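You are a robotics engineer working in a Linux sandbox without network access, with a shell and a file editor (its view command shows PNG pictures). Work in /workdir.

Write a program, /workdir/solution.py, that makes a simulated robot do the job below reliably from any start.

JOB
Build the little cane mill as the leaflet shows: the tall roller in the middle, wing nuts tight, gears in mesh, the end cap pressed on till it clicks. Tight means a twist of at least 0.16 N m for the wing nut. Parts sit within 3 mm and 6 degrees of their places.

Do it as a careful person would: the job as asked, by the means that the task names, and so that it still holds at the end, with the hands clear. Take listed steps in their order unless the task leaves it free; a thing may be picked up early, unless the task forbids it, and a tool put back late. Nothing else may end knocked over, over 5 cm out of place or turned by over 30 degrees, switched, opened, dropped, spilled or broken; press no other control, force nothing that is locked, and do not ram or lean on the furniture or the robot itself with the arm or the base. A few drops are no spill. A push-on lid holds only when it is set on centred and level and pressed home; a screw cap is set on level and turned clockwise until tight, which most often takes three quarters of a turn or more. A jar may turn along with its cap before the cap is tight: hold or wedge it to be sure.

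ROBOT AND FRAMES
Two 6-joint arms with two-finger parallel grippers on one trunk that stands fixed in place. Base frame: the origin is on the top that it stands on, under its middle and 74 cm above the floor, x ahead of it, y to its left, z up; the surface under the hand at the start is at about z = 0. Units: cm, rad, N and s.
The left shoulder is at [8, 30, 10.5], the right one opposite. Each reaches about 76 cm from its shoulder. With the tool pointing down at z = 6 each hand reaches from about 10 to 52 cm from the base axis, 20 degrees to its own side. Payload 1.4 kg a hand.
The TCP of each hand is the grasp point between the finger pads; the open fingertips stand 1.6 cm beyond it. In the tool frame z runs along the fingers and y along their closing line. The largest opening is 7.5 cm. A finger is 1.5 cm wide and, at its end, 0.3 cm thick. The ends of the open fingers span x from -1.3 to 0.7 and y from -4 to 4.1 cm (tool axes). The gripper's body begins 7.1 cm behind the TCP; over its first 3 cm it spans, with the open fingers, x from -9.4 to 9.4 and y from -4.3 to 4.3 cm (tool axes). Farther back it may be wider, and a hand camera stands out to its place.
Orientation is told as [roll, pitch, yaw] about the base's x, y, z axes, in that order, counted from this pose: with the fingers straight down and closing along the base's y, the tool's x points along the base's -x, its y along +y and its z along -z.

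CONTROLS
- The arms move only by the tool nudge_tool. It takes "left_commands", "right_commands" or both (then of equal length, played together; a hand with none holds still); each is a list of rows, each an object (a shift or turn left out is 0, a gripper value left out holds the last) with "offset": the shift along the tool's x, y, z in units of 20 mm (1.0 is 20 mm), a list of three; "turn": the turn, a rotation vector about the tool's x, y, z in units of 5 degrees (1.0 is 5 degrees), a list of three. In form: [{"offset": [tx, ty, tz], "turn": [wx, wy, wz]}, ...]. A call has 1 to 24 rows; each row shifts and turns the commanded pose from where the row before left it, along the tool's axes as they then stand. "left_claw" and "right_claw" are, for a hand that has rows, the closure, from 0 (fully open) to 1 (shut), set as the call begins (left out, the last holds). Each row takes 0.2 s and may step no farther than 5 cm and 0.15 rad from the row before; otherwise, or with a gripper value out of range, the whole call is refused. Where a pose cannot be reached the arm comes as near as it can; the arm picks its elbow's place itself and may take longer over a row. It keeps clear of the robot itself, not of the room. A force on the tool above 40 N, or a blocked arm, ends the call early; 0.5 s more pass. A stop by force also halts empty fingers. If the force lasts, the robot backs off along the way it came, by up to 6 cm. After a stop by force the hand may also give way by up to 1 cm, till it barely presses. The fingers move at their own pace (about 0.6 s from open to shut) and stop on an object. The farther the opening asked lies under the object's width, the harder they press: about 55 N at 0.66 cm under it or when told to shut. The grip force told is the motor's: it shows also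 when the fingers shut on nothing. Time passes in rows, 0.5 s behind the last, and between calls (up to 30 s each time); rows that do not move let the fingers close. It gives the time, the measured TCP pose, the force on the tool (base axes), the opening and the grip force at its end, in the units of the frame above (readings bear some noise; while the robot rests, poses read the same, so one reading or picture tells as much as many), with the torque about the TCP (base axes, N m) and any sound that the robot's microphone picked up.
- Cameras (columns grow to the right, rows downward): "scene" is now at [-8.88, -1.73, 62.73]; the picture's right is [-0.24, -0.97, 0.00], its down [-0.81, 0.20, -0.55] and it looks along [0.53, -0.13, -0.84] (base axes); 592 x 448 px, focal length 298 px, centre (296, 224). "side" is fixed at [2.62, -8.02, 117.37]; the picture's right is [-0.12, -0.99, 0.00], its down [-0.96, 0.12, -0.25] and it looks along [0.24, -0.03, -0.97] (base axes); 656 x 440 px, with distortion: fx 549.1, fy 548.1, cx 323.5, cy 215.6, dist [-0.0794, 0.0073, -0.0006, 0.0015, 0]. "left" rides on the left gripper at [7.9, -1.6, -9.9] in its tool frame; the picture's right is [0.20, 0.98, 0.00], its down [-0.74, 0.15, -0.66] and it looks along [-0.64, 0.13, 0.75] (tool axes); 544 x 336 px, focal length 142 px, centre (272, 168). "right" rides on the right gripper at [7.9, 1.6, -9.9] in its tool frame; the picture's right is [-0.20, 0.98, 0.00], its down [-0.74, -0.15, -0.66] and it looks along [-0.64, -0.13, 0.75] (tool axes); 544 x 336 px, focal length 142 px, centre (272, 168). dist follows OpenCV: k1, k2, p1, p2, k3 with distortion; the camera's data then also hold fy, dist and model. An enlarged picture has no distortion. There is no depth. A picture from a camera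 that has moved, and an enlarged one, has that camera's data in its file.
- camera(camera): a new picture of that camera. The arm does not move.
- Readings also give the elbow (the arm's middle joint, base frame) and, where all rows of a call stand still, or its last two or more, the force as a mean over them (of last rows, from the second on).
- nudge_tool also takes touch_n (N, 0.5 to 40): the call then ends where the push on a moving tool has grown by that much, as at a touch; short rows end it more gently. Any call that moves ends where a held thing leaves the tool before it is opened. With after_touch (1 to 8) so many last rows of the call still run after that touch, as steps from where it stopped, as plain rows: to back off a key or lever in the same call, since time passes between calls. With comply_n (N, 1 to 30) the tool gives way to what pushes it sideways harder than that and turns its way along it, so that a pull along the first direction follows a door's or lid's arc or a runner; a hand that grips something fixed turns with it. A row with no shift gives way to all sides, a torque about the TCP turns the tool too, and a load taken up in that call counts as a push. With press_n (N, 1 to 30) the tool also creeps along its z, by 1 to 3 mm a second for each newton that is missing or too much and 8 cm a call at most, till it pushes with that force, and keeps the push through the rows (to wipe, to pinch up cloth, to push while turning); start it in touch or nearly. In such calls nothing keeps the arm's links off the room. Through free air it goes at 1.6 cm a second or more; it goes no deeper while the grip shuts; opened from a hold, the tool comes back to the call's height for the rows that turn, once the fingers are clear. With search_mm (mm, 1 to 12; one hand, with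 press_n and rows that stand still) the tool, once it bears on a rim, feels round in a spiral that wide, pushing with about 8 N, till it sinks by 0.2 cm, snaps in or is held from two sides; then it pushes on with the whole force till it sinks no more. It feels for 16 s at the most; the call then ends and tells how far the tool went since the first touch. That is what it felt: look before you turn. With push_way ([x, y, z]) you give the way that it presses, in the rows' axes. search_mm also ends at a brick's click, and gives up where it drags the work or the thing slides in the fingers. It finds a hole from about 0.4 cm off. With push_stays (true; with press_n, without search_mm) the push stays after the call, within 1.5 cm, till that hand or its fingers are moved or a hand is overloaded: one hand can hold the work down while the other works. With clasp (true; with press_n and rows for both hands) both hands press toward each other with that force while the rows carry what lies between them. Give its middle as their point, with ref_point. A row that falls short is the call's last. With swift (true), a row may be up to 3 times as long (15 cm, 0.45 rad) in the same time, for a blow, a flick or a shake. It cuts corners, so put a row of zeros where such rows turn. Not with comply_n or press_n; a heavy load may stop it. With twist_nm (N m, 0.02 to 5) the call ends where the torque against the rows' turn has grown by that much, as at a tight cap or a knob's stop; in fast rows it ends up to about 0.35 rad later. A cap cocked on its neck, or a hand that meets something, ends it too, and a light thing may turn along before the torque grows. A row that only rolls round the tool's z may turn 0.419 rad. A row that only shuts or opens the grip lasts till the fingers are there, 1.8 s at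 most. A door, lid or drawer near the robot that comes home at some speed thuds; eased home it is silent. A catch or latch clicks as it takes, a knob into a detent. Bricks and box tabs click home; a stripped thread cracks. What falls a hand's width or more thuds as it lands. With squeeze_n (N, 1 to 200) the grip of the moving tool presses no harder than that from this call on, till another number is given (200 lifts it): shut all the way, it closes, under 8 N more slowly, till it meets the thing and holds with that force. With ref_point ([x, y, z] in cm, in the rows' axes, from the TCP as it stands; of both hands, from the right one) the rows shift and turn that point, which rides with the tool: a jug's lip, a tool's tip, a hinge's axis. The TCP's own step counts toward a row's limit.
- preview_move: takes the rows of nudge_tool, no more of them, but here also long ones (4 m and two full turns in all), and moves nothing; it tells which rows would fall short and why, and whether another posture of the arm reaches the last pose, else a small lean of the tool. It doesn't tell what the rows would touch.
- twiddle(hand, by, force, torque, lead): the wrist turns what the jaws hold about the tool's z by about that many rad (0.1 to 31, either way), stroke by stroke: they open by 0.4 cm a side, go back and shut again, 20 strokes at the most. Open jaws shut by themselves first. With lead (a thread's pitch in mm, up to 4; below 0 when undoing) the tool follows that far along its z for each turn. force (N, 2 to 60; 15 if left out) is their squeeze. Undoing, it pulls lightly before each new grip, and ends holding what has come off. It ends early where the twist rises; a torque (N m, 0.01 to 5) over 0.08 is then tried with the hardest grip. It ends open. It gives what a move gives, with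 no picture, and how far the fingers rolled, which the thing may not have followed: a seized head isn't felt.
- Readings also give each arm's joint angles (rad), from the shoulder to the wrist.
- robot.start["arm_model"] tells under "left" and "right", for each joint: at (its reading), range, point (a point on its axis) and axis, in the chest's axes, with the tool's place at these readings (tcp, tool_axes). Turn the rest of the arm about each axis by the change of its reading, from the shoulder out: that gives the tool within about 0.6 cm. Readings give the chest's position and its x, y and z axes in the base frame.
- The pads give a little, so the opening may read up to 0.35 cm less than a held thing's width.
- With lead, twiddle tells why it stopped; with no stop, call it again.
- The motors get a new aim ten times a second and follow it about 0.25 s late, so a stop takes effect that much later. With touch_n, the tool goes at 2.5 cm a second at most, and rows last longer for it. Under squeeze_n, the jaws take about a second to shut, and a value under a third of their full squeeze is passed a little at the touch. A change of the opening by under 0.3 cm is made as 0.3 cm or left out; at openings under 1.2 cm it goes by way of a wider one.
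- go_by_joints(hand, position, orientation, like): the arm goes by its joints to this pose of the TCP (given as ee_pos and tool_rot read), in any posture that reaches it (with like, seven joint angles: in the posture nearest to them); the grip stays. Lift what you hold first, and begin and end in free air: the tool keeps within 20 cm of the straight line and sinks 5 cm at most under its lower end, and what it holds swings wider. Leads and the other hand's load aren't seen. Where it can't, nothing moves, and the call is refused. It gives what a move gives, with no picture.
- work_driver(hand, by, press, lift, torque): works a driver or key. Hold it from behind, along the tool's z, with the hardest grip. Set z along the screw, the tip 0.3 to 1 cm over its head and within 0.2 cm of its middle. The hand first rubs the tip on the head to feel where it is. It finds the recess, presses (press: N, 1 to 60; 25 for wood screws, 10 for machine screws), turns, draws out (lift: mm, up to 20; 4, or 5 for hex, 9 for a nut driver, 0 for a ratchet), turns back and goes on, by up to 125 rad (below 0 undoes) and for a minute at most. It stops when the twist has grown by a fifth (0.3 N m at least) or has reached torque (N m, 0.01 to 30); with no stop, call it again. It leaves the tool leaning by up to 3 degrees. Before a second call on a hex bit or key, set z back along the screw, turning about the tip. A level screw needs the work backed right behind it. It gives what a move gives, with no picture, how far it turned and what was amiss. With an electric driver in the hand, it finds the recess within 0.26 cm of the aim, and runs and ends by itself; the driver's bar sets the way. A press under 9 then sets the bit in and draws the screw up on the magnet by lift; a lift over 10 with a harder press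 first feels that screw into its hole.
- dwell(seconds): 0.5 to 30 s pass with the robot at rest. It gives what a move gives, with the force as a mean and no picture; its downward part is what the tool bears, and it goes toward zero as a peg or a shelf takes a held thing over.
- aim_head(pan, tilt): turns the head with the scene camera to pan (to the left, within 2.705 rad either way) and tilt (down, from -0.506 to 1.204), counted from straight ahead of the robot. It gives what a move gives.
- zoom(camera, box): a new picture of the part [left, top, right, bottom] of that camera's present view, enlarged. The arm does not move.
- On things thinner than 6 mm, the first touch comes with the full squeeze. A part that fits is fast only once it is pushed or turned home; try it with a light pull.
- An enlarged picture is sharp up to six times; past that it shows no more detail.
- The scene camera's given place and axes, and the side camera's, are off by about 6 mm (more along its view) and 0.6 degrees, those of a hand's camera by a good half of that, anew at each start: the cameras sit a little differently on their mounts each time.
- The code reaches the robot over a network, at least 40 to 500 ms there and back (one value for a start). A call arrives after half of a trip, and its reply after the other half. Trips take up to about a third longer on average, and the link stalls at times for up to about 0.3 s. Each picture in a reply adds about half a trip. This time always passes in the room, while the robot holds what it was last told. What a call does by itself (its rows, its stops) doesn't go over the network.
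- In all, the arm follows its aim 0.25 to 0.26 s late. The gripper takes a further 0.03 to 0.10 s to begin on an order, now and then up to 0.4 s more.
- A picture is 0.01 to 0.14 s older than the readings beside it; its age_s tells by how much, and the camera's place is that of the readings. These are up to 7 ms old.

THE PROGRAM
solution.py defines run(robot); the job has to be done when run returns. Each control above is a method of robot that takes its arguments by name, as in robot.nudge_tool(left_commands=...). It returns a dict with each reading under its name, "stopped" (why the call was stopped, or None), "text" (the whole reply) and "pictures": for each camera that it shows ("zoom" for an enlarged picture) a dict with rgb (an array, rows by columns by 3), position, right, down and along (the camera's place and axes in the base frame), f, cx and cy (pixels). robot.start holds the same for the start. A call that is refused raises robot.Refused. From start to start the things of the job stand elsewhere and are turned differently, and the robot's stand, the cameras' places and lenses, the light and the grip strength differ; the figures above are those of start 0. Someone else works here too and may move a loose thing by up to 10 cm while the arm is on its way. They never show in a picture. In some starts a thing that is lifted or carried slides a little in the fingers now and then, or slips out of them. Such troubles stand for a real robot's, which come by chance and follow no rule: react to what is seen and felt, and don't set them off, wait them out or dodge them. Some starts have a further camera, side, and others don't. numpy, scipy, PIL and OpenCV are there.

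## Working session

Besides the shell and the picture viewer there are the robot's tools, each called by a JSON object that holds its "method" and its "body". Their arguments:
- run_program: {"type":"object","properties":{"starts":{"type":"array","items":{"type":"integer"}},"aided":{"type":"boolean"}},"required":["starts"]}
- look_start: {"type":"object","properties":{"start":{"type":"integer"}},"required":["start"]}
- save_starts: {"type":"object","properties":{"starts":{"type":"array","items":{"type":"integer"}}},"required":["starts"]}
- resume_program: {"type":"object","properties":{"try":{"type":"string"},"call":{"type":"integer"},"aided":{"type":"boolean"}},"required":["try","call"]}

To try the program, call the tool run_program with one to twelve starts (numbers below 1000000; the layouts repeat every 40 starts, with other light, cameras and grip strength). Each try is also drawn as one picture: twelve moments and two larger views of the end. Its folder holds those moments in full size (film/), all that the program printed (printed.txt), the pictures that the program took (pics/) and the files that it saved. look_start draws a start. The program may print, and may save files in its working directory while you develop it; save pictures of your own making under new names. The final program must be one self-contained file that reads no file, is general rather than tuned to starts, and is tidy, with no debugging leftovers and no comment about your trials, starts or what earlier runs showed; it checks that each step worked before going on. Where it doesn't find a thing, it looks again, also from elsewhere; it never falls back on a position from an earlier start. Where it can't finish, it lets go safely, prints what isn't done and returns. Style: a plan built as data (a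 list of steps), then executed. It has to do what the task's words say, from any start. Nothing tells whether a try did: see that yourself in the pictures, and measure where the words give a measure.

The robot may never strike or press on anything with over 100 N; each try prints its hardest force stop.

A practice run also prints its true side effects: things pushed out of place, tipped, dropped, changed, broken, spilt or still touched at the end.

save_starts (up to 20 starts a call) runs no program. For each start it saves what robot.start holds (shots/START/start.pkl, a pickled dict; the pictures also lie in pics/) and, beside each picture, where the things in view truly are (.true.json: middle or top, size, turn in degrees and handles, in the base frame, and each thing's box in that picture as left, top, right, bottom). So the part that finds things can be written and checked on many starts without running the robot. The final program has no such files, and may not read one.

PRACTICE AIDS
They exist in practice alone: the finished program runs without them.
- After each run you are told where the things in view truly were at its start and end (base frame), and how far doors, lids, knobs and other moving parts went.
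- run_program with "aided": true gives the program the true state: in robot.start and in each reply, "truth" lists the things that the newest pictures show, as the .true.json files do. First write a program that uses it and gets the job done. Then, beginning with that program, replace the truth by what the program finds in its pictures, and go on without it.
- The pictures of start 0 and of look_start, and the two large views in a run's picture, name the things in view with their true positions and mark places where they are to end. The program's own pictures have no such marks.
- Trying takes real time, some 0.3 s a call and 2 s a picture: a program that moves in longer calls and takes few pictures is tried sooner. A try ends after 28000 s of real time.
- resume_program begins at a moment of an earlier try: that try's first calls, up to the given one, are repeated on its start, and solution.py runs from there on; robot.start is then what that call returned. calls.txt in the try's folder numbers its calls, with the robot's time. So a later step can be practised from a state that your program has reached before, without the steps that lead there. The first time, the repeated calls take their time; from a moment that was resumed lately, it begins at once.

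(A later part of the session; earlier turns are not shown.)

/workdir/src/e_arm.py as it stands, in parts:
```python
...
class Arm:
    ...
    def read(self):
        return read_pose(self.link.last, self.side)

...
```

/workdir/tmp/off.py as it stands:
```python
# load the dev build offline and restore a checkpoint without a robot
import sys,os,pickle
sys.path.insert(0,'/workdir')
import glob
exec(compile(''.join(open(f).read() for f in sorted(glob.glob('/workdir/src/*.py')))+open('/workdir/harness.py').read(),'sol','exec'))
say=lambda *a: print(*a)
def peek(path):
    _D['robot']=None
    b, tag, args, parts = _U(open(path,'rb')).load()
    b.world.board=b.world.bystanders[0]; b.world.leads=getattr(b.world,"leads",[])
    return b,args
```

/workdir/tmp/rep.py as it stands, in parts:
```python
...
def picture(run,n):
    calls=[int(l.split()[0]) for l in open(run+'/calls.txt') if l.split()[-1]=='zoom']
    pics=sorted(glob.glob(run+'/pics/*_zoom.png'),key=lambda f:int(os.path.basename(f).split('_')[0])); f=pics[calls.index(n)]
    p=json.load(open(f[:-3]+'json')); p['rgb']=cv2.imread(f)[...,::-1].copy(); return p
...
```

```bash
cd /workdir && awk '$1>=468 && $1<=484' runs/042_start133/log.txt | cut -c1-230; echo; awk '$1>=60' runs/042_start138/log.txt | grep -v "still\|  off\|down\|opened\|lifted\| cal \|CK lined\| mill \|CK over" | awk '$1>=330 && $1<=730' | cut -c1-210
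```

```text
 468 1090 mill 0.55 [450, 325] [-0.02  0.   -0.  ] -0.03
 468 1096 route put in the left roller left 8.3 [19.23 38.24  2.31] tilt 90 w 4.7 lean 41 [0.   1.19 8.34]
 475 1111 sight side roller [0.53 0.42 0.4 ] [419, 403, 447] part [ 0.04  0.01 -0.05] tool [ 0.06  0.04 -0.03]
 481 1121 at grip stopped in row 5 (left hand): the force on the tool changed by as much as was asked; the commanded pose now lies on the row's line, as far along as the tool got [-0.28 -1.29 -0.42] open 5.42/5.60 [-0.5, 0.6, 4.3]
 482 1122 gripped 0.00 of 4.65 43.8 [-3.1, -0.3, 0.1]
 484 1129 TROUBLE the grip on the side roller missed 
 484 1129 CK step put in the left roller

 330  843    [10.1  -0.2   2.34] side roller score 0.07 worth -16.2 [6.46 1.24 2.96] 82
 333  847    [ 1.4  16.    2.34] side roller score 0.05 worth -40.2 [ 0.38 15.21  0.46] 100
 338  856    [-3.7  13.6   2.34] side roller score 0.12 worth -12.5 [-1.33 11.1   3.05] 102
 341  861    [14.  38.5  5.9] side roller score 0.14 worth -6.0 [14.32 36.48  3.96] 104
 344  865    [-7.9 24.1  5.9] side roller score 0.14 worth -6.8 [-11.43  24.33   2.91] 102
 347  869    [ 3.5  12.7   3.34] side roller score 0.11 worth -14.2 [ 1.62 13.53  3.48] 89
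 350  873    [15.5 47.2  4.7] side roller score 0.25 worth 5.1 [15.04 47.25  2.97] 79
 353  877    [18.8 47.5  4.7] side roller score 0.20 worth 2.6 [16.49 47.3   2.7 ] 78
 356  883    [17.  40.3  5.9] side roller score 0.15 worth -10.7 [17.36 37.85  2.27] 80
 359  887    [-8.8 18.7  5.9] side roller score 0.13 worth -7.9 [-11.38  20.3    2.82] 102
 362  891    [-7.  21.4  5.9] side roller score 0.07 worth -18.2 [-7.66 21.06  2.72] 102
 368  897 sort king roller [25.2  25.74  1.31] ['14.8', '12.5']
 368  897 sort side roller [24.59 13.67  1.04] ['4.4', '4.4']
 368  897 sort side roller [13.96 28.96  6.09] ['7.4', '8.3']
 368  897 CK step put in the middle bush
 370  932 route put in the middle bush left 2.3 [-11.16  35.88   1.04] tilt 0 w 2.8 lean 10 [0.   0.28 3.22]
 375  955 sight bush [0.57 0.61 0.62] [334, 90, 83] part [0.   0.   0.01] tool [ 0.04 -0.07 -0.13]
 380  960 at grip None [-0.05  0.01  0.06] open 4.61/4.60 [-0.1, -0.1, 1.2]
 381  963 gripped 2.66 of 2.80 59.8 [-0.5, 0.0, 1.0]
 385  969 held bush [0.54 0.  ] [0.54 0.5  0.  ] [267, 75, 0] place [ 0.06 -0.02 -0.05] [-0.   -0.36 -0.05] tool [0.   0.04 0.02] 0.0
 390  980 held bush [0.5  0.57] [0.52 0.48 0.49 0.  ] [267, 267, 173, 0] place [ 0.02 -0.01 -0.04] [-0.51  0.18 -0.01] tool [0.19 0.12 0.07] 0.4
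 397  992 held bush [0.51 0.56] [0.54 0.49 0.51 0.  ] [267, 267, 184, 0] place [ 0.02 -0.   -0.02] [ 0.25 -0.13 -0.01] tool [-0.01 -0.03  0.05] 0.1
 406 1012 seen bush [0.56 0.59] [0.56 0.6  0.  ] [295, 246, 0] place [-0.02 -0.01 -0.02] [-1.09 -0.31  0.  ] tool [-0.02  0.02 -0.05] 0.4
 407 1013 TRUE [([31.9, 43.2, 1.2], -165.0, 74), ([13.1, 10.0, 1.2], 13.0, 180), ([32.5, -2.0, 3.5], 139.0, 0)]
 407 1013 CK step put in the right bush
 409 1040 route put in the right bush left 7.9 [-0.55 45.18 -0.06] tilt 74 w 2.8 lean 24 [0.   0.92 2.52]
 413 1063 sight bush [0.5  0.46 0.46] [357, 321, 320] part [-0.02 -0.02  0.02] tool [ 0.07  0.   -0.22]
 419 1068 at grip None [-0.04 -0.08 -0.  ] open 4.57/4.60 [1.5, 1.9, 1.3]
 420 1070 gripped 2.59 of 2.80 60.1 [0.9, 1.7, 0.6]
 424 1076 held bush [0.38 0.  ] [0.38 0.38 0.37] [263, 296, 306] place [ 0.08 -0.02  0.09] [ 2.9   0.67 -0.02] tool [-0.04  0.06 -0.01] 0.8
 435 1118 route put in the right bush right 2.1 [-18.    -6.    -0.05] tilt 0 w 2.8 lean 10 [0.   0.28 3.22]
 443 1146 sight bush [0.6 0.6 0.6] [336, 29, 56] part [ 0.33  0.2  -0.12] tool [ 0.29  0.08 -0.07]
 446 1149 at grip None [-0.   -0.03  0.04] open 4.61/4.60 [0.2, -0.7, 0.9]
 447 1151 gripped 2.66 of 2.80 59.8 [-0.3, -0.1, 0.2]
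 451 1158 held bush [0.62 0.  ] [0.62 0.   0.  ] [269, 0, 0] place [ 0.09  0.03 -0.06] [ 0.03 -0.77  0.02] tool [0. 0. 0.] 0.0
 456 1168 held bush [0.51 0.48] [0.57 0.44 0.45 0.  ] [271, 271, 99, 0] place [ 0.02  0.   -0.03] [0.31 0.12 0.01] tool [0.22 0.22 0.15] 0.3
 463 1181 held bush [0.53 0.46] [0.55 0.51 0.44 0.  ] [271, 271, 146, 0] place [ 0. -0.  0.] [0.1  0.03 0.  ] tool [ 0.06 -0.08 -0.03] 0.2
 472 1202 seen bush [0.58 0.53] [0.58 0.53 0.  ] [295, 210, 0] place [ 0.   -0.02 -0.04] [-0.38  0.48 -0.  ] tool [-0.06 -0.01 -0.05] 0.3
 473 1203 TRUE [([32.5, -7.0, 3.5], -16.0, 0), ([13.1, 10.0, 1.2], 13.0, 180), ([32.5, -2.0, 3.5], 139.0, 0)]
 473 1203 CK step put in the left bush
 475 1214 route put in the left bush right 16.0 [-19.33  11.97  -0.23] tilt 180 w 1.8 lean 40 [ 0.   -0.9  -0.41]
 479 1226 sight bush [0.57 0.53 0.  ] [399, 402, 0] part [-0.02 -0.01  0.05] tool [ 0.11  0.06 -0.08]
 483 1230 at grip None [ 0.05 -0.08  0.06] open 3.56/3.60 [0.6, 0.1, 1.1]
 484 1232 gripped 1.66 of 1.80 59.8 [0.6, 0.0, -0.1]
 488 1238 held bush [0.56 0.  ] [0.56 0.66 0.  ] [250, 68, 0] place [-0.12  0.01 -0.01] [ 0.76 -0.36 -0.07] tool [ 0.14 -0.06  0.04] 0.0
 500 1294 route put in the left bush right 7.6 [ -2.   -38.     1.21] tilt 72 w 2.8 lean 32 [0.   0.63 2.28]
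 505 1309 sight bush [0.61 0.56 0.59] [362, 102, 299] part [ 0.16 -0.35  0.02] tool [ 0.48  0.36 -0.16]
 507 1311 at grip None [-0.07 -0.02  0.02] open 3.56/3.40 [2.4, 0.8, 0.2]
 508 1313 gripped 2.63 of 2.80 59.9 [1.0, 0.3, -0.9]
 512 1320 held bush [0.58 0.  ] [0.58 0.03 0.6 ] [277, 7, 80] place [0.12 0.02 0.03] [ 0.75 -0.13  0.04] tool [ 0.03 -0.01 -0.03] 0.1
 522 1345 route put in the left bush left 2.1 [-18.    10.    -0.05] tilt 0 w 2.8 lean 10 [0.   0.28 3.22]
 530 1362 sight bush [0.6  0.   0.56] [332, 0, 48] part [ 0.34  0.31 -0.08] tool [ 0.11 -0.14  0.03]
 532 1364 at grip None [-0.04  0.01 -0.06] open 4.50/4.60 [0.1, 0.5, 0.7]
 533 1365 gripped 2.66 of 2.80 60.4 [-1.4, 0.8, 0.0]
 537 1370 held bush [0.57 0.  ] [0.57 0.   0.  ] [266, 0, 0] place [-0.   -0.03  0.02] [ 0.41 -0.02 -0.04] tool [-0. -0. -0.] 0.0
 543 1379 held bush [0.49 0.46] [0.52 0.47 0.48 0.  ] [267, 267, 150, 0] place [ 0.03 -0.01 -0.06] [-0.49  0.01 -0.03] tool [0.12 0.01 0.12] 0.3
 549 1387 held bush [0.53 0.45] [0.54 0.51 0.52 0.  ] [267, 267, 157, 0] place [ 0. -0.  0.] [ 0.11  0.06 -0.  ] tool [0.08 0.07 0.02] 0.1
 556 1396 held bush [0.52 0.45] [0.52 0.51 0.5  0.  ] [267, 267, 161, 0] place [-0.  0.  0.] [ 0.04 -0.11  0.  ] tool [0.02 0.   0.02] 0.0
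 565 1418 seen bush [0.56 0.51] [0.56 0.59 0.  ] [296, 224, 0] place [-0.03  0.02  0.02] [-0.74 -0.28  0.  ] tool [-0.01 -0.01 -0.07] 0.2
 566 1419 TRUE [([32.5, -7.0, 3.5], -16.0, 0), ([32.5, 3.0, 3.5], -101.0, 0), ([32.5, -2.0, 3.5], 139.0, 0)]
 566 1419 CK step put in the tall roller
 568 1426 route put in the tall roller left 8.4 [25.19 25.73  1.31] tilt 102 w 4.7 lean 30 [0.   0.58 6.14]
 573 1440 sight king roller [0.35 0.4  0.4 ] [433, 348, 450] part [ 0.03  0.03 -0.08] tool [-0.07 -0.02  0.15]
 579 1446 at grip None [-0.13  0.02 -0.07] open 5.58/5.60 [2.1, 0.6, 0.2]
 580 1452 gripped 4.61 of 4.65 60.1 [4.6, 0.6, 1.6]
 584 1461 held king roller [0.33 0.  ] [0.33 0.43 0.44] [346, 261, 354] place [0.17 0.02 0.08] [ 0.03 -0.31  0.02] tool [ 0.    0.25 -0.07] 0.5
 584 1461 held king roller [0.33 0.  ] [0.33 0.43 0.45] [346, 261, 352] place [0.18 0.02 0.08] [ 0.11 -0.35  0.02] tool [ 0.    0.26 -0.09] 0.7
 584 1462 held king roller [0.33 0.  ] [0.33 0.43 0.45] [346, 261, 352] place [0.18 0.02 0.08] [ 0.13 -0.37  0.02] tool [ 0.    0.27 -0.1 ] 0.7
 584 1462 TROUBLE the king roller in the hand can't be made out 
 584 1462 CK step put in the tall roller
 638 1542    [-18.1    3.7    1.14] king roller score 0.42 worth 18.6 [-18.26   0.52   0.95] 90
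 644 1548 sort king roller [-18.26   0.52   0.95] ['18.0', '15.2']
 644 1548 sort side roller [24.59 13.65  1.05] ['4.4', '4.4']
 644 1548 sort side roller [13.97 28.96  6.08] ['11.5', '15.3']
 646 1550 route put in the tall roller right 2.0 [-18.26   0.52   0.95] tilt 90 w 4.7 lean 50 [ 0.   -0.27  6.09]
 651 1561 sight king roller [0.36 0.47 0.41] [334, 196, 182] part [-0.02  0.01 -0.  ] tool [ 0.13 -0.22 -0.13]
 655 1565 at grip None [-0.04 -0.07 -0.03] open 6.44/6.40 [-0.4, -2.0, 1.2]
 656 1567 gripped 4.61 of 4.65 59.6 [-0.4, -0.1, 0.1]
 660 1573 held king roller [0.39 0.  ] [0.39 0.46 0.36] [224, 183, 179] place [ 0.02  0.01 -0.13] [ 0.45  1.01 -0.01] tool [ 0.02 -0.02 -0.08] 0.3
 667 1586 held king roller [0.41 0.58] [0.26 0.53 0.   0.49] [171, 231, 0, 262] place [ 0.08  0.02 -0.11] [-0.24 -0.44  0.02] tool [ 0.04  0.16 -0.14] 0.2
 672 1592 held king roller [0.42 0.6 ] [0.3  0.51 0.   0.49] [171, 231, 0, 263] place [ 0.04  0.02 -0.04] [ 0.25 -0.    0.01] tool [-0.01  0.04 -0.01] 0.2
 682 1617 seen king roller [0.51 0.59] [0.51 0.   0.45] [322, 0, 450] place [-0.    0.05 -0.04] [0.49 0.2  0.  ] tool [ 0.12 -0.05  0.19] 0.4
 683 1618 TRUE [([91.5, 20.5, -71.7], 136.0, 90), ([32.5, -2.0, 10.2], 128.0, 0), ([46.5, 27.0, 7.2], -90.0, 0)]
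 683 1618 CK step put in the right roller
 685 1623 route put in the right roller left 1.6 [13.96 28.98  6.08] tilt 0 w 1.1 lean 20 [ 0.    0.43 10.65]
 692 1641 sight side roller [0.45 0.46 0.38] [394, 372, 278] part [ 0.01  0.05 -0.06] tool [-0.16 -0.02  0.17]
 698 1647 at grip None [-0.05  0.02  0.03] open 2.88/2.90 [-6.0, -0.3, -2.3]
 699 1650 gripped 1.12 of 1.10 59.9 [2.4, -0.1, 1.0]
 703 1660 held side roller [0.48 0.  ] [0.48 0.48 0.54] [285, 245, 156] place [ 0.02  0.01 -0.05] [ 0.29 -0.05  0.  ] tool [-0.06  0.03 -0.  ] 0.3
 709 1679 held side roller [0.48 0.45] [0.45 0.49 0.54 0.  ] [81, 248, 243, 0] place [ 0.29 -0.05 -0.29] [ 2.43 -0.07 -0.09] tool [ 0.05 -0.05  0.12] 0.5
 716 1693 held side roller [0.44 0.47] [0.33 0.47 0.54 0.  ] [66, 241, 278, 0] place [-0.   -0.01 -0.01] [-0.02 -0.06 -0.  ] tool [-0.04 -0.02 -0.  ] 0.1
 726 1724 seen side roller [0.51 0.51] [0.51 0.55 0.45] [324, 322, 6] place [-0.    0.03  0.05] [-0.19 -0.25  0.  ] tool [0.08 0.01 0.15] 0.3
 727 1726 TRUE [([91.5, 20.5, -71.7], 136.0, 90), ([32.5, -1.9, 10.2], 128.0, 0), ([32.5, -6.9, 8.5], -151.0, 0)]
 727 1726 CK step put in the left roller
 729 1729 TROUBLE no side roller is within reach 
 729 1729 CK step put in the left roller
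```

```bash
cd /workdir && awk '$1<=330' runs/042_start138/log.txt | grep -v " cal \|misfits\|errors" | cut -c1-130 | head -70; ls runs/042_start138/pics | head -80 | tr '\n' ' '
```

```text
  27   35    [14.9 -0.2  1.2] bridge score 0.85 worth 146.5 [14.98 -0.02  1.32] 0
  29   41    [ -1.  -25.1   1.2] crank score 0.58 worth 28.6 [  0.38 -23.25   3.5 ] 0
  31   60    [-0.4 45.7  0. ] bush score 0.47 worth 18.6 [-0.55 45.18 -0.06] 74
  33   78    [-19.3  11.5   0. ] bush score 0.54 worth 27.8 [-19.33  11.97  -0.23] 180
  35   90    [-14.5 -20.9   0. ] wing nut score 0.49 worth 17.0 [-14.6  -20.99  -0.24] 1
  37  108    [-10.6  35.8   1.2] bush score 0.56 worth 17.8 [-11.16  35.88   1.04] 0
  39  128    [-11.2 -39.2   1.2] wing nut score 0.46 worth 11.0 [-11.41 -39.77   0.96] 1
  41  134    [ 24.2 -28.7   0. ] end cap score 0.32 worth 8.5 [ 24.5  -28.64  -0.04] 86
  43  137    [ -6.7 -45.5   0. ] end cap score 0.57 worth 17.1 [ -6.61 -45.75  -0.49] 1
  45  155    [14.  28.9  5.9] side roller score 0.40 worth 13.9 [13.96 28.96  6.09] 0
  47  176    [24.2 19.3  4.7] side roller score 0.26 worth 1.5 [24.56 17.23  1.13] 97
  49  189    [14.6 34.9  5.9] king roller score 0.16 worth -20.6 [14.21 38.27  1.  ] 105
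  51  195    [24.8 16.   4.7] side roller score 0.15 worth -3.4 [25.44 15.25  1.56] 79
  53  205    [ 12.5 -26.    5.9] side roller score 0.13 worth -8.0 [ 13.84 -28.22   3.06] 105
  55  213    [24.2  24.7   1.14] king roller score 0.39 worth 15.5 [25.2  25.74  1.31] 102
  57  223    [24.5 13.3  4.7] side roller score 0.22 worth -0.1 [22.81 14.74  1.4 ] 98
  59  227    [20.6   4.6   1.14] side roller score 0.17 worth -4.6 [20.31  2.84  3.25] 82
  61  231    [14.6 18.1  5.9] side roller score 0.11 worth -17.7 [14.13 20.5   1.82] 103
  63  236    [ 13.1 -37.7   1.2] gear score 0.55 worth 17.0 [ 13.95 -37.98   1.24] 0
  65  240    [-27.1  22.9   0. ] gear score 0.09 worth 15.5 [-28.24  22.38   0.44] 144
  67  247    [ 11.  -26.9   1.2] gear score 0.54 worth 16.0 [ 12.17 -27.39   1.24] 0
  69  251    [14.  24.4  1.2] gear score 0.16 worth -2.0 [15.85 24.65  1.73] 135
  71  257    [14.  15.1  1.2] gear score 0.21 worth 0.7 [16.85 15.78  1.7 ] 135
  73  261    [  5.  -40.7   1.2] gear score 0.54 worth 24.5 [  5.56 -42.26   1.21] 0
  75  270    [-5.5  19.9   3.75] spacer score 0.56 worth 14.2 [-5.5  19.98  3.72] 0
  77  276    [-5.5  28.    3.75] spacer score 0.59 worth 15.9 [-5.51 27.97  3.73] 0
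  93  304    [24.8 16.   4.7] side roller score 0.40 worth -20.0 [24.6  15.29 -0.8 ] 90
  95  308    [14.6 34.9  5.9] side roller score 0.13 worth -22.4 [14.25 36.72  0.86] 93
  97  312    [24.2 19.3  4.7] side roller score 0.19 worth -2.5 [24.56 16.61  1.4 ] 78
  99  315    [24.2 13.3  4.7] side roller score 0.42 worth 5.0 [24.59 13.67  1.04] 90
 101  321    [20.6   4.6   1.14] side roller score 0.16 worth -5.5 [20.43  4.18  3.32] 80
 103  325    [14.6 17.8  5.9] side roller score 0.12 worth -7.7 [13.99 20.38  2.55] 103
 105  332    [ -1.9 -27.8   5.9] side roller score 0.13 worth -13.1 [ -0.45 -25.87   1.84] 97
 107  339    [  2.   -20.9    2.34] side roller score 0.17 worth -11.1 [  2.2  -20.93   2.59] 92
 109  345    [ -0.1  -24.5    2.34] side roller score 0.10 worth -12.1 [  1.1  -21.6    1.74] 89
 109  345 CK surveyed
 150  507    [24.59 13.67  1.04] side roller score 0.23 worth 0.5 [25.85 12.87  1.57] 79
 159  532    [23.3  -8.9   1.14] side roller score 0.25 worth 4.1 [22.8  -9.66  1.89] 92
 162  538    [ 35.9  -24.2    1.14] side roller score 0.26 worth 2.5 [ 34.66 -25.35   1.73] 86
 165  543    [-10.6   -8.3    2.34] side roller score 0.08 worth -14.2 [-10.21  -7.83   2.95] 78
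 168  548    [-25.9  -11.     1.14] side roller score 0.16 worth -6.1 [-25.26 -10.17   1.62] 104
 171  555    [20.3  -8.3   2.34] side roller score 0.23 worth 2.0 [22.77 -9.64  2.83] 92
 174  560    [-22.   -10.1    1.14] side roller score 0.16 worth -6.5 [-22.99 -11.29   1.46] 100
 177  565    [  0.5  -20.6    2.34] side roller score 0.07 worth -16.9 [ -0.31 -23.67   2.38] 91
 180  569    [-28.   -14.     1.14] side roller score 0.15 worth -7.9 [-26.11 -12.5    0.98] 89
 183  574    [ -1.3  -24.2    2.34] side roller score 0.08 worth -17.2 [ -0.31 -21.2    2.81] 80
 190  589    [-12.4  31.3   5.9] side roller score 0.12 worth -7.9 [-13.57  33.5    2.97] 102
 193  593    [-7.3 11.8  5.9] side roller score 0.09 worth -17.0 [-7.11 10.29  1.89] 100
 196  598    [-13.6  -41.3    1.14] side roller score 0.15 worth -6.6 [-15.1  -43.46   2.53] 91
 199  603    [-7.6 -2.6  5.9] side roller score 0.12 worth -7.6 [-9.92 -3.25  5.74] 2
 202  608    [  1.4  -19.7    2.34] side roller score 0.07 worth -15.6 [  1.01 -21.96   3.14] 81
 205  613    [-7.6  4.   5.9] side roller score 0.10 worth -16.5 [-7.86  7.08  1.9 ] 102
 208  619    [-7.3  7.3  5.9] side roller score 0.11 worth -9.2 [-7.03  8.93  3.39] 102
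 211  626    [-7.6   1.    2.34] side roller score 0.17 worth -4.3 [-8.15  4.14  2.38] 96
 214  633    [-11.5   -1.1    2.34] side roller score 0.11 worth -9.0 [-10.07  -3.98   6.13] 2
 219  646    [-25.    -0.8    1.14] side roller score 0.15 worth -7.7 [-24.01  -3.49   1.9 ] 106
 222  651    [-22.9   -2.     1.14] side roller score 0.15 worth -6.8 [-24.82  -2.8    2.04] 77
 225  655    [20.9  53.8   1.14] side roller score 0.16 worth -6.4 [18.87 52.31  1.6 ] 102
 228  660    [-24.4    1.6    1.14] side roller score 0.15 worth -8.0 [-22.8   -1.44   1.84] 99
 231  664    [-24.7   -5.     1.14] side roller score 0.15 worth -8.3 [-24.02  -1.76   1.51] 80
 234  668    [28.1  54.7   1.14] side roller score 0.16 worth -6.8 [28.84 54.33  1.98] 79
 237  672    [26.   56.2   1.14] side roller score 0.16 worth -6.3 [27.29 54.18  2.16] 78
 240  677    [-21.4    1.     1.14] side roller score 0.14 worth -8.7 [-22.27  -1.29   1.34] 89
 243  682    [ 9.2  56.8   1.14] side roller score 0.19 worth -1.1 [ 9.31 56.3   1.12] 90
 249  697    [-11.5  -36.2    2.34] side roller score 0.16 worth -4.1 [-14.33 -38.19   2.53] 91
 252  702    [  8.3 -27.8   5.9] side roller score 0.07 worth -15.2 [  7.38 -29.72   5.99] 4
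 255  707    [  5.3  -25.7    2.34] side roller score 0.08 worth -14.2 [  2.83 -25.79   2.98] 101
 258  712    [ 20.   -32.3    2.34] side roller score 0.16 worth -4.8 [ 23.19 -32.02   2.82] 94
 261  717    [ -4.  -29.    5.9] side roller score 0.06 worth -18.9 [ -3.1  -28.63   2.96] 81
 264  723    [ 19.7  -30.5    2.34] side roller score 0.14 worth -7.0 [ 22.82 -31.47   2.68] 90
000_left.json 000_left.png 000_right.json 000_right.png 000_scene.json 000_scene.png 000_side.json 000_side.png 007_zoom.json 007_zoom.png 008_zoom.json 008_zoom.png 009_zoom.json 009_zoom.png 010_zoom.json 010_zoom.png 011_zoom.json 011_zoom.png 012_zoom.json 012_zoom.png 013_zoom.json 013_zoom.png 014_zoom.json 014_zoom.png 015_zoom.json 015_zoom.png 017_zoom.json 017_zoom.png 018_zoom.json 018_zoom.png 019_zoom.json 019_zoom.png 020_zoom.json 020_zoom.png 021_zoom.json 021_zoom.png 022_zoom.json 022_zoom.png 023_zoom.json 023_zoom.png 024_zoom.json 024_zoom.png 025_zoom.json 025_zoom.png 026_zoom.json 026_zoom.png 027_zoom.json 027_zoom.png 028_zoom.json 028_zoom.png 030_zoom.json 030_zoom.png 031_zoom.json 031_zoom.png 032_zoom.json 032_zoom.png 033_zoom.json 033_zoom.png 034_zoom.json 034_zoom.png 036_zoom.json 036_zoom.png 037_zoom.json 037_zoom.png 039_zoom.json 039_zoom.png 040_zoom.json 040_zoom.png 042_zoom.json 042_zoom.png 043_zoom.json 043_zoom.png 044_zoom.json 044_zoom.png 046_zoom.json 046_zoom.png 047_zoom.json 047_zoom.png 049_zoom.json 049_zoom.png 
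```

```bash
cd /workdir && cat tmp/rep.py tmp/s3.py
```

```text
# helpers to replay saved pictures
import json
def picture(run,n):
    calls=[int(l.split()[0]) for l in open(run+'/calls.txt') if l.split()[-1]=='zoom']
    pics=sorted(glob.glob(run+'/pics/*_zoom.png'),key=lambda f:int(os.path.basename(f).split('_')[0])); f=pics[calls.index(n)]
    p=json.load(open(f[:-3]+'json')); p['rgb']=cv2.imread(f)[...,::-1].copy(); return p
def put_arm(arm,p,opening=7.5):
    T=camera_pose(p)@inv(arm.drawn_mount)
    arm.link.last=dict(arm.link.last); arm.link.last[arm.side+'_ee_pos']=T[:3,3]
    arm.link.last[arm.side+'_tool_rot']=Rotation.from_matrix(T[:3,:3]@TOOL_DOWN.T).as_euler('xyz'); arm.link.last[arm.side+'_grip_width']=opening
def cal_calls(run,side):
    return sorted({int(l.split()[0]) for l in open(run+'/log.txt') if ' cal '+side in l})
# offline survey on recorded pictures -> tmp/worlds/N.pkl
exec(open('tmp/off.py').read())
def load(path):
    L=pickle.load(open(path,'rb'))
    for e in L:
        if 'pic' in e and e['pic']['rgb'].ndim<3: e['pic']['rgb']=cv2.imdecode(e['pic']['rgb'],1)
    return L

src=open('fake.py').read(); exec(src[src.index('class Fake'):])
say=lambda *a:None
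for st in map(int,sys.argv[1:]):
    t=time.time(); r=Fake(st); R=_Robot(r); R.zoom=lambda **k: dict(r.zoom(**k),text=''); b=Builder(R); e=b.eyes
    e.find_mill(); tiles=e.tiles(); e.find_bystanders(tiles)
    e.survey(tiles,e.shoot_fixed); print(st,'%.0fs'%(time.time()-t),compare(b.world.parts,r.truth,r.mill),[(p.kind.name,p.middle) for p in b.world.open_leads(KINDS)],flush=True)
    b.world.parts+=b.world.open_leads(KINDS)[:1]
    with open('tmp/worlds/%d.pkl'%st,'wb') as f:
        p=_P(f); p.names={id(v):n for n,v in _NAMED().items()}; p.dump((b,'',(),None))
```

```bash
cd /workdir && export OMP_NUM_THREADS=1 OPENBLAS_NUM_THREADS=1; python3 - <<'E'
exec(open('tmp/off.py').read()); exec(open('tmp/rep.py').read())
run='runs/042_start138'
ims=[picture(run,n)['rgb'][...,::-1] for n in (54,55,48,49)]
ims=[cv2.resize(i,(600,440)) for i in ims]
cv2.imwrite('tmp/m.png',np.vstack([np.hstack(ims[:2]),np.hstack(ims[2:])]))
E
```

```text
(no output)
```

View /workdir/tmp/m.png

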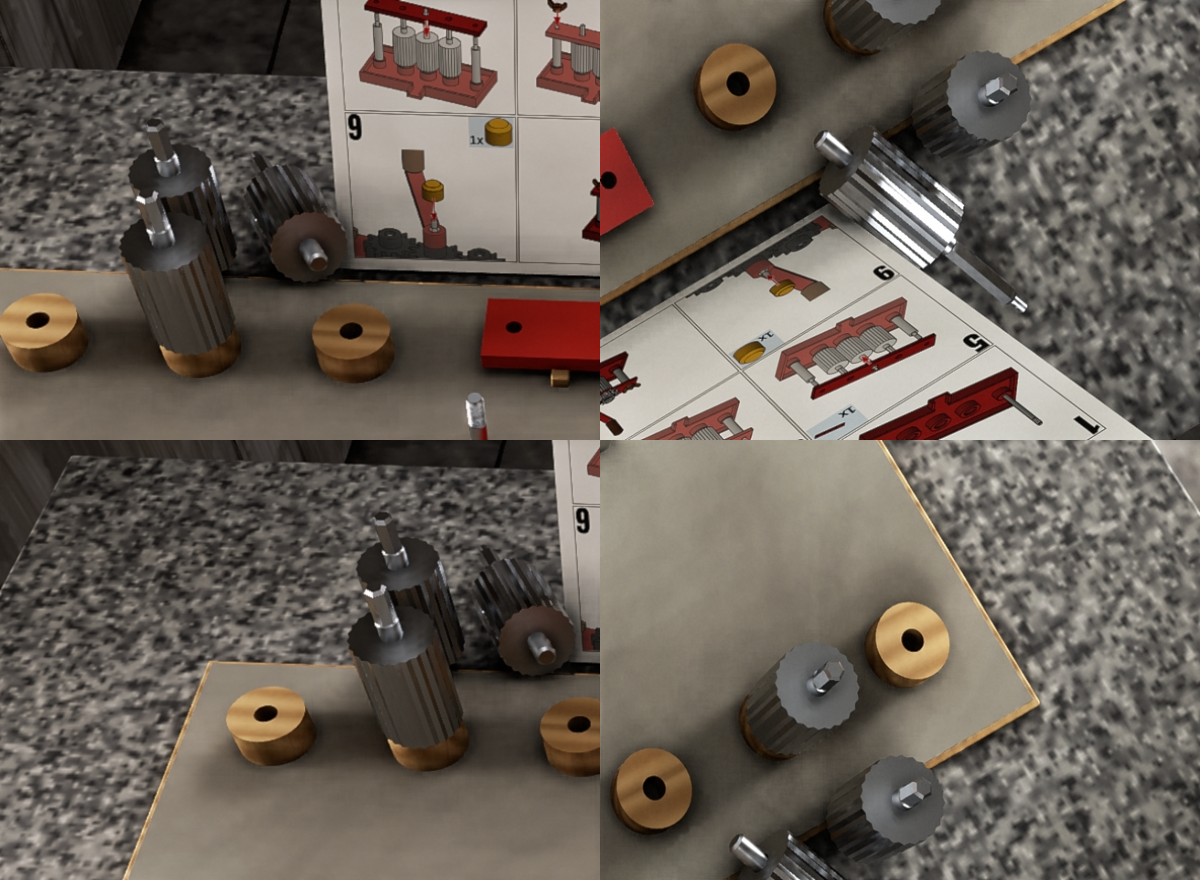

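```bash
cd /workdir && cat fake.py; ls exp; ls -d runs/011* ; du -sh runs/011_start44; head -60 runs/011_start44/solution.py | cut -c1-200; python3 -c "
import glob
print([s for s in range(40) if not glob.glob(f'shots/{s}/pics/*side.png')])"; df -h /workdir | tail -1
```

```text
exec(open('/workdir/lib.py').read())
def say(*a): print(*a,flush=True)
class Fake:
    """serves recorded zooms by resampling the best recorded picture"""
    class Refused(Exception): pass
    def __init__(s,st):
        s.L=load('/workdir/runs/011_start%d/data.pkl'%st); s.truth=s.L[-1]['truth']
        full={e['cam']:e for e in s.L if e['tag']=='full'}
        s.start=dict(full['scene']['state']); s.start['pictures']={c:e['pic'] for c,e in full.items()}
        for side in('left','right'):
            C=read_pose(s.start,side)@pose((7.9,0,-9.9)); s.start['pictures'][side]=dict(position=C[:3,3],right=C[:3,0],down=C[:3,1],along=C[:3,2])
        b=[t for t in s.truth if t['name']=='bridge plate'][0]['centre']; s.mill=np.array([b[0]-15,b[1],1.2])
    def zoom(s,camera,box):
        p=s.start['pictures'][camera]; h,w=p['rgb'].shape[:2]; K=np.array([[p['f'],0,p['cx']],[0,p.get('fy',p['f']),p['cy']],[0,0,1.]]); D=np.array(p.get('dist',np.zeros(5)),float)
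        a,b=cv2.undistortPoints(np.array(box,float).reshape(2,1,2),K,D)[:,0]; f=w/(b[0]-a[0]); c=np.array([w,h])/2-f*(a+b)/2
        u,v=np.meshgrid(np.arange(w)+.5,np.arange(h)+.5); n=np.dstack([(u-c[0])/f,(v-c[1])/f]); r2=(n*n).sum(-1,keepdims=True)
        uv=n*(1+D[0]*r2+D[1]*r2*r2)*[K[0,0],K[1,1]]+K[:2,2]-.5; im=cv2.remap(p['rgb'],uv.astype(np.float32),None,cv2.INTER_CUBIC)
        Z_=[e['pic'] for e in s.L[:-1] if e['cam']==camera and e['tag']!='full']
        for q in sorted(Z_,key=lambda q:(round(q['f']/p['f']),-np.linalg.norm((np.array(q['rgb'].shape[1::-1])/2-[q['cx'],q['cy']])/q['f']-(a+b)/2))):
            uv=(n*q['f']+[q['cx']-.5,q['cy']-.5]).astype(np.float32); m=(uv>1).all(-1)&(uv<np.array(q['rgb'].shape[1::-1])-2).all(-1)
            if m.any(): src=q['rgb'] if q['f']<1.4*f else cv2.GaussianBlur(q['rgb'],(0,0),.4*q['f']/f); im[m]=cv2.remap(src,uv,None,cv2.INTER_CUBIC)[m]
        return dict(pictures=dict(zoom=dict(p,rgb=im,f=f,cx=c[0],cy=c[1],dist=None)))
NAMES={'bronze bush':'bush','side roller':'side roller','king roller':'king roller','iron gear':'gear','spacer tube':'spacer','bridge plate':'bridge','mill crank':'crank','wing nut':'wing nut','end cap':'end cap'}
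def compare(parts,truth,mill,quiet=True):
    left=list(parts); out=[]
    for t in truth:
        if t['name'] not in NAMES: continue
        c=np.array(t['centre'])-mill; P=[p for p in left if p.kind.name==NAMES[t['name']]]
        p=min(P,key=lambda p:np.linalg.norm(p.middle-c)) if P else None
        if p is None or np.linalg.norm(p.middle-c)>2.5: out.append('MISS %s %s tilt %s'%(t['name'],c,t['tilt'])); continue
        left.remove(p); d=p.middle-c; dt=p.tilt/DEG-t['tilt']
        if not quiet or np.linalg.norm(d)>.35 or abs(dt)>7: out.append('%s %s d %s tilt %s%+.0f'%(t['name'],c,d.round(2),t['tilt'],dt))
    return out+['EXTRA %s %s'%(p.kind.name,p.middle) for p in left]
x.py
runs/011_start40
runs/011_start41
runs/011_start44
runs/011_start45
runs/011_start46
runs/011_start51
runs/011_start53
runs/011_start56
runs/011_start58
runs/011_start65
runs/011_start74
runs/011_start78
37M	runs/011_start44
exec(open('/workdir/dev.py').read())
def both(d,path):
    R={}
    for side in path:
        qa=joints_for(side,d.T(side))[0]; qb=np.array(path[side]); n=24
        P=[chain(side,qa+(qb-qa)*i/n)[2] for i in range(n+1)]; R[side+'_commands']=d.rows(P[0],P[1:])
    d.call('nudge_tool',**R)
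def run(robot):
    d=Dev(robot); tr=robot.start['truth']
    b=[t for t in tr if t['name']=='bridge plate'][0]['centre']; yb=b[1]; xb=b[0]-15
    R={}
    for side in ('left','right'):
        A=d.T(side); B=tool(A[:3,3]+[0,0,10],25,heading(A[:3,3]-ARM_BASE[side])/DEG); R[side+'_commands']=d.rows(A,[blend(A,B,(i+1)/5) for i in range(5)])
    d.call('nudge_tool',**R)
    both(d,{'left':[1.9,-.1,1.75,.95,0,0],'right':[-1.9,-.1,1.75,.95,0,0]})
    for cam in ('scene','side'):
        d.cam(cam,'full')
        p=robot.start['pictures'][cam]; dist=np.linalg.norm(np.array(p['position'])-[xb,yb,0]); k=9.5*dist/p['f']
        for P in ([xb+4,yb,3],[xb+6,yb+36,3],[xb-1,yb-34,3]): d.zoom_at(cam,P,k,'wide')
    seen=list(tr)
    for e in d.log:
        for t in e['truth'] or []:
            if not any(o['name']==t['name'] and np.linalg.norm(np.subtract(o['centre'],t['centre']))<1 for o in seen): seen.append(t)
    for t in seen:
        if t['name'] not in('bridge plate',):
            for cam in ('scene','side'): d.zoom_at(cam,t['centre'],6,'far:'+t['name'])
    d.log.append(dict(tag='truth',truth=seen))
    for e in d.log[:-1]: e['truth']=None; e['pic']=dict(e['pic'],rgb=cv2.imencode('.png',e['pic']['rgb'])[1])
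    d.p('done'); d.save()
[]
/dev/vda        252G  8.4G   73G  11% /
```

```bash
cd /workdir && ls -d runs/0*/pics/000_side.png | wc -l; ls -d runs/0*/pics/000_scene.png | wc -l; awk '$1>=325 && $1<=400' runs/042_start131/log.txt | grep -v "still\|down" | cut -c1-220 | head -50;  awk '$1>=995 && $1<=1050' runs/042_start158/log.txt | grep -v "still\|down" | cut -c1-220 | head -24
```

```text
38
38
 326  933 sight side roller [0.57 0.49 0.41] [164, 418, 401] part [ 0.07  0.04 -0.09] tool [ 0.21 -0.18  0.07]
 331  938 at grip None [0.03 0.02 0.04] open 2.90/2.90 [0.3, 0.3, 0.2]
 332  941 gripped 1.15 of 1.10 53.2 [2.0, 1.4, 1.9]
 333  948 lifted [-1.6, 0.1, -4.4] 1.15 [ 0.07 -0.09  3.22] [-0.03 -0.16  0.48 -0.67  0.48 -0.32]
 336  953 held side roller [0.49 0.  ] [0.49 0.5  0.54] [88, 290, 264] place [ 0.11  0.09 -0.01] [-0.64  0.36  0.4 ] tool [ 0.05  0.12 -0.07] 0.2
 340  974 CK over put in the right roller
 344  980 held side roller [0.26 0.48] [0.16 0.36 0.   0.25] [113, 113, 0, 43] place [ 0.51 -0.01  0.33] [4.16 0.66 0.33] tool [ 0.1  -0.07  0.09] 0.9
 344  981 held side roller [0.23 0.48] [0.15 0.31 0.   0.28] [97, 97, 0, 43] place [0.49 0.02 0.35] [ 4.23 -0.15  0.23] tool [ 0. -0.  0.] 0.0
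 344  981 held side roller [0.24 0.48] [0.16 0.33 0.   0.23] [106, 106, 0, 90] place [0.32 0.53 0.04] [ -4.46 -12.62  -0.81] tool [ 0.  0. -0.] 0.0
 344  981 TROUBLE the side roller in the hand can't be made out 
 344  981 CK step put in the right roller
 350  999 held side roller [0.27 0.49] [0.18 0.37 0.13 0.02] [117, 117, 73, 8] place [0.54 0.02 0.39] [4.84 0.6  0.41] tool [-0.03 -0.24 -0.2 ] 0.3
 350  999 held side roller [0.28 0.48] [0.2  0.37 0.07 0.02] [89, 89, 65, 2] place [0.49 0.32 0.29] [ 3.11 -6.23 -0.23] tool [0.05 0.01 0.18] 0.2
 350  999 held side roller [0.3  0.48] [0.21 0.39 0.05 0.38] [120, 120, 52, 14] place [0.89 0.61 0.24] [ 10.78 -14.2   -1.18] tool [-0.07  0.16  0.11] 0.7
 350  999 TROUBLE the side roller in the hand can't be made out 
 350  999 CK step put in the right roller
 355 1009 held side roller [0.26 0.48] [0.16 0.36 0.08 0.17] [118, 118, 75, 23] place [0.57 0.02 0.36] [5.08 0.58 0.39] tool [-0.09  0.02  0.02] 0.1
 355 1009 held side roller [0.26 0.47] [0.17 0.35 0.12 0.33] [95, 95, 61, 22] place [0.66 0.25 0.47] [ 7.92 -4.82 -0.21] tool [ 0.05 -0.06  0.37] 0.3
 355 1010 held side roller [0.26 0.48] [0.16 0.36 0.12 0.34] [119, 119, 61, 31] place [0.72 0.04 0.26] [ 7.37 -0.08  0.23] tool [-0.06 -0.15  0.21] 0.5
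 355 1010 TROUBLE the side roller in the hand can't be made out 
 355 1010 CK step put in the right roller
 360 1016 held side roller [0.27 0.47] [0.16 0.39 0.13 0.39] [118, 118, 76, 20] place [0.6  0.02 0.36] [5.7  0.59 0.37] tool [ 0.   -0.13  0.22] 0.2
 360 1017 held side roller [0.28 0.48] [0.19 0.36 0.13 0.4 ] [94, 94, 70, 17] place [0.61 0.27 0.55] [ 8.14 -5.31 -0.27] tool [-0.02 -0.03  0.12] 0.1
 360 1017 held side roller [0.28 0.48] [0.17 0.39 0.14 0.38] [120, 120, 80, 20] place [0.6  0.02 0.36] [5.53 0.64 0.4 ] tool [-0.07 -0.07  0.05] 0.3
 360 1017 TROUBLE the side roller in the hand can't be made out 
 360 1017 CK step put in the right roller
 365 1023 held side roller [0.27 0.49] [0.16 0.37 0.13 0.39] [116, 116, 79, 22] place [0.58 0.02 0.34] [5.07 0.49 0.37] tool [ 0.03 -0.07  0.23] 0.1
 365 1024 held side roller [0.29 0.49] [0.19 0.38 0.1  0.41] [89, 89, 72, 19] place [0.49 0.3  0.37] [ 3.97 -5.94 -0.22] tool [-0.07 -0.02  0.2 ] 0.1
 365 1024 held side roller [0.51 0.5 ] [0.51 0.52 0.08 0.3 ] [192, 256, 52, 44] place [ 1.75 -0.04  0.57] [28.8  -0.19 -0.44] tool [-0.02 -0.03 -0.37] 0.6
 365 1024   off [-0.13  4.51  2.66] [29.44 -0.24 -0.  ]
 372 1049 held side roller [0.19 0.29] [0.17 0.2  0.12 0.  ] [240, 253, 199, 0] place [-0.09  0.05 -0.05] [-1.06 -0.05  0.24] tool [0.1  0.47 0.  ] 0.3
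 372 1050 held side roller [0.42 0.39] [0.4  0.45 0.15 0.  ] [250, 258, 214, 0] place [0.67 0.08 0.22] [12.79 -0.2   0.21] tool [ 0.31  0.42 -1.21] 0.4
 372 1050   off [ 0.21  2.5  -1.04] [12.88 -0.07  0.  ]
 379 1072 held side roller [0.28 0.39] [0.25 0.3  0.17 0.  ] [203, 258, 257, 0] place [ 0.08 -0.08 -0.11] [ 1.76  0.27 -0.43] tool [-0.15  0.05  0.01] 0.1
 379 1072 held side roller [0.46 0.42] [0.4  0.5  0.15 0.  ] [210, 265, 246, 0] place [ 0.86 -0.06 -0.27] [12.88 -0.3  -0.46] tool [ 0.27 -0.31 -0.42] 0.9
 379 1072   off [0.12 1.96 0.21] [12.38  0.27 -0.  ]
 386 1081 held side roller [0.48 0.45] [0.46 0.49 0.52 0.  ] [129, 264, 263, 0] place [ 0.04 -0.01 -0.09] [ 0.12  0.02 -0.12] tool [0.08 0.3  0.08] 0.4
 386 1081   off [0.27 1.17 0.07] [ 4.75 -1.44 -0.  ]
 393 1096 held side roller [0.48 0.5 ] [0.44 0.51 0.52 0.28] [127, 264, 264, 5] place [ 0.    0.   -0.02] [ 0.05  0.04 -0.1 ] tool [0.08 0.06 0.06] 0.2
 393 1096   off [0.33 1.   0.03] [ 4.08 -1.93  0.  ]
 400 1119 held side roller [0.47 0.5 ] [0.43 0.49 0.49 0.3 ] [127, 265, 271, 21] place [ 0.   -0.   -0.01] [ 0.15  0.   -0.09] tool [0.02 0.03 0.07] 0.2
 400 1119   off [0.32 1.   0.04] [ 3.74 -2.63 -0.  ]
 999 2942 at grip None [0.02 0.01 0.13] open 2.79/2.80 [0.8, -2.0, 1.3]
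1000 2944 gripped 2.04 of 2.20 54.5 [-0.5, -0.2, 0.3]
1001 2946 lifted [0.4, 0.0, -0.4] 1.95 [-0.01  0.07  3.09] [-0.   -0.34  0.81 -0.64 -0.04  0.01]
1004 2949 held end cap [0.59 0.  ] [0.59 0.   0.  ] [192, 0, 0] place [0.02 0.01 0.17] [ 0.29 -0.08  0.06] tool [ 0. -0.  0.] 0.0
1006 2959 CK over press on the end cap
1010 2963 held end cap [0.56 0.28] [0.61 0.51 0.   0.61] [191, 191, 0, 117] place [-0.08  0.    0.12] [-0.13  0.71  0.02] tool [-0.13  0.05  0.09] 0.6
1010 2965 held end cap [0.56 0.28] [0.61 0.51 0.   0.61] [191, 191, 0, 117] place [-0.08  0.    0.13] [-0.11  0.71  0.  ] tool [-0.14  0.05  0.09] 0.6
1010 2967 held end cap [0.56 0.28] [0.61 0.52 0.   0.56] [188, 188, 0, 121] place [-0.11 -0.01  0.18] [ 0.2   0.69 -0.16] tool [-0.22  0.04  0.08] 3.1
1010 2967 TROUBLE the end cap in the hand can't be made out 
1010 2967 CK step press on the end cap
1019 2993 opened [0.1  0.04 0.02] [-0.13 -0.11 -0.29]
1024 3004 mill 0.65 [198, 279] [-0.04  0.02 -0.  ] -0.04
1028 3007 mill 0.66 [198, 279] [-0.04  0.02 -0.  ] -0.04
1028 3007 route press on the end cap right 3.5 [-18.    22.    -0.11] tilt 90 w 2.2 lean 30 [ 0.   -0.89  1.55]
1035 3020 sight end cap [0.57 0.54 0.  ] [257, 241, 0] part [-0.02 -0.07 -0.03] tool [ 0.07 -0.01  0.08]
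1040 3025 at grip None [0.01 0.02 0.08] open 4.05/4.00 [0.8, -0.5, 2.2]
1041 3027 gripped 1.95 of 2.20 55.0 [-0.4, -1.1, -0.2]
1042 3030 lifted [2.2, 2.6, -0.3] 1.95 [ 0.05 -0.01  3.18] [-0.11  0.05 -0.02  0.03 -0.01 -0.13]
1045 3032 held end cap [0.63 0.  ] [0.63 0.   0.  ] [137, 0, 0] place [ 0.01  0.01 -0.14] [-0.54 -0.12 -0.04] tool [0. 0. 0.] 0.0
1048 3046 CK over press on the end cap
```

```bash
cd /workdir && python3 - <<'E'
import cv2,numpy as np
a=cv2.imread('runs/042_start158/dbg/1010_held.jpg'); b=cv2.imread('runs/042_start133/dbg/0475_sight.jpg'); c=cv2.imread('runs/042_start131/dbg/0344_held.jpg')
W=1800; f=lambda i:cv2.resize(i,(W,int(i.shape[0]*W/i.shape[1])))
cv2.imwrite('tmp/m.png',np.vstack([f(a),f(b),f(c)]))
E
```

```text
(no output)
```

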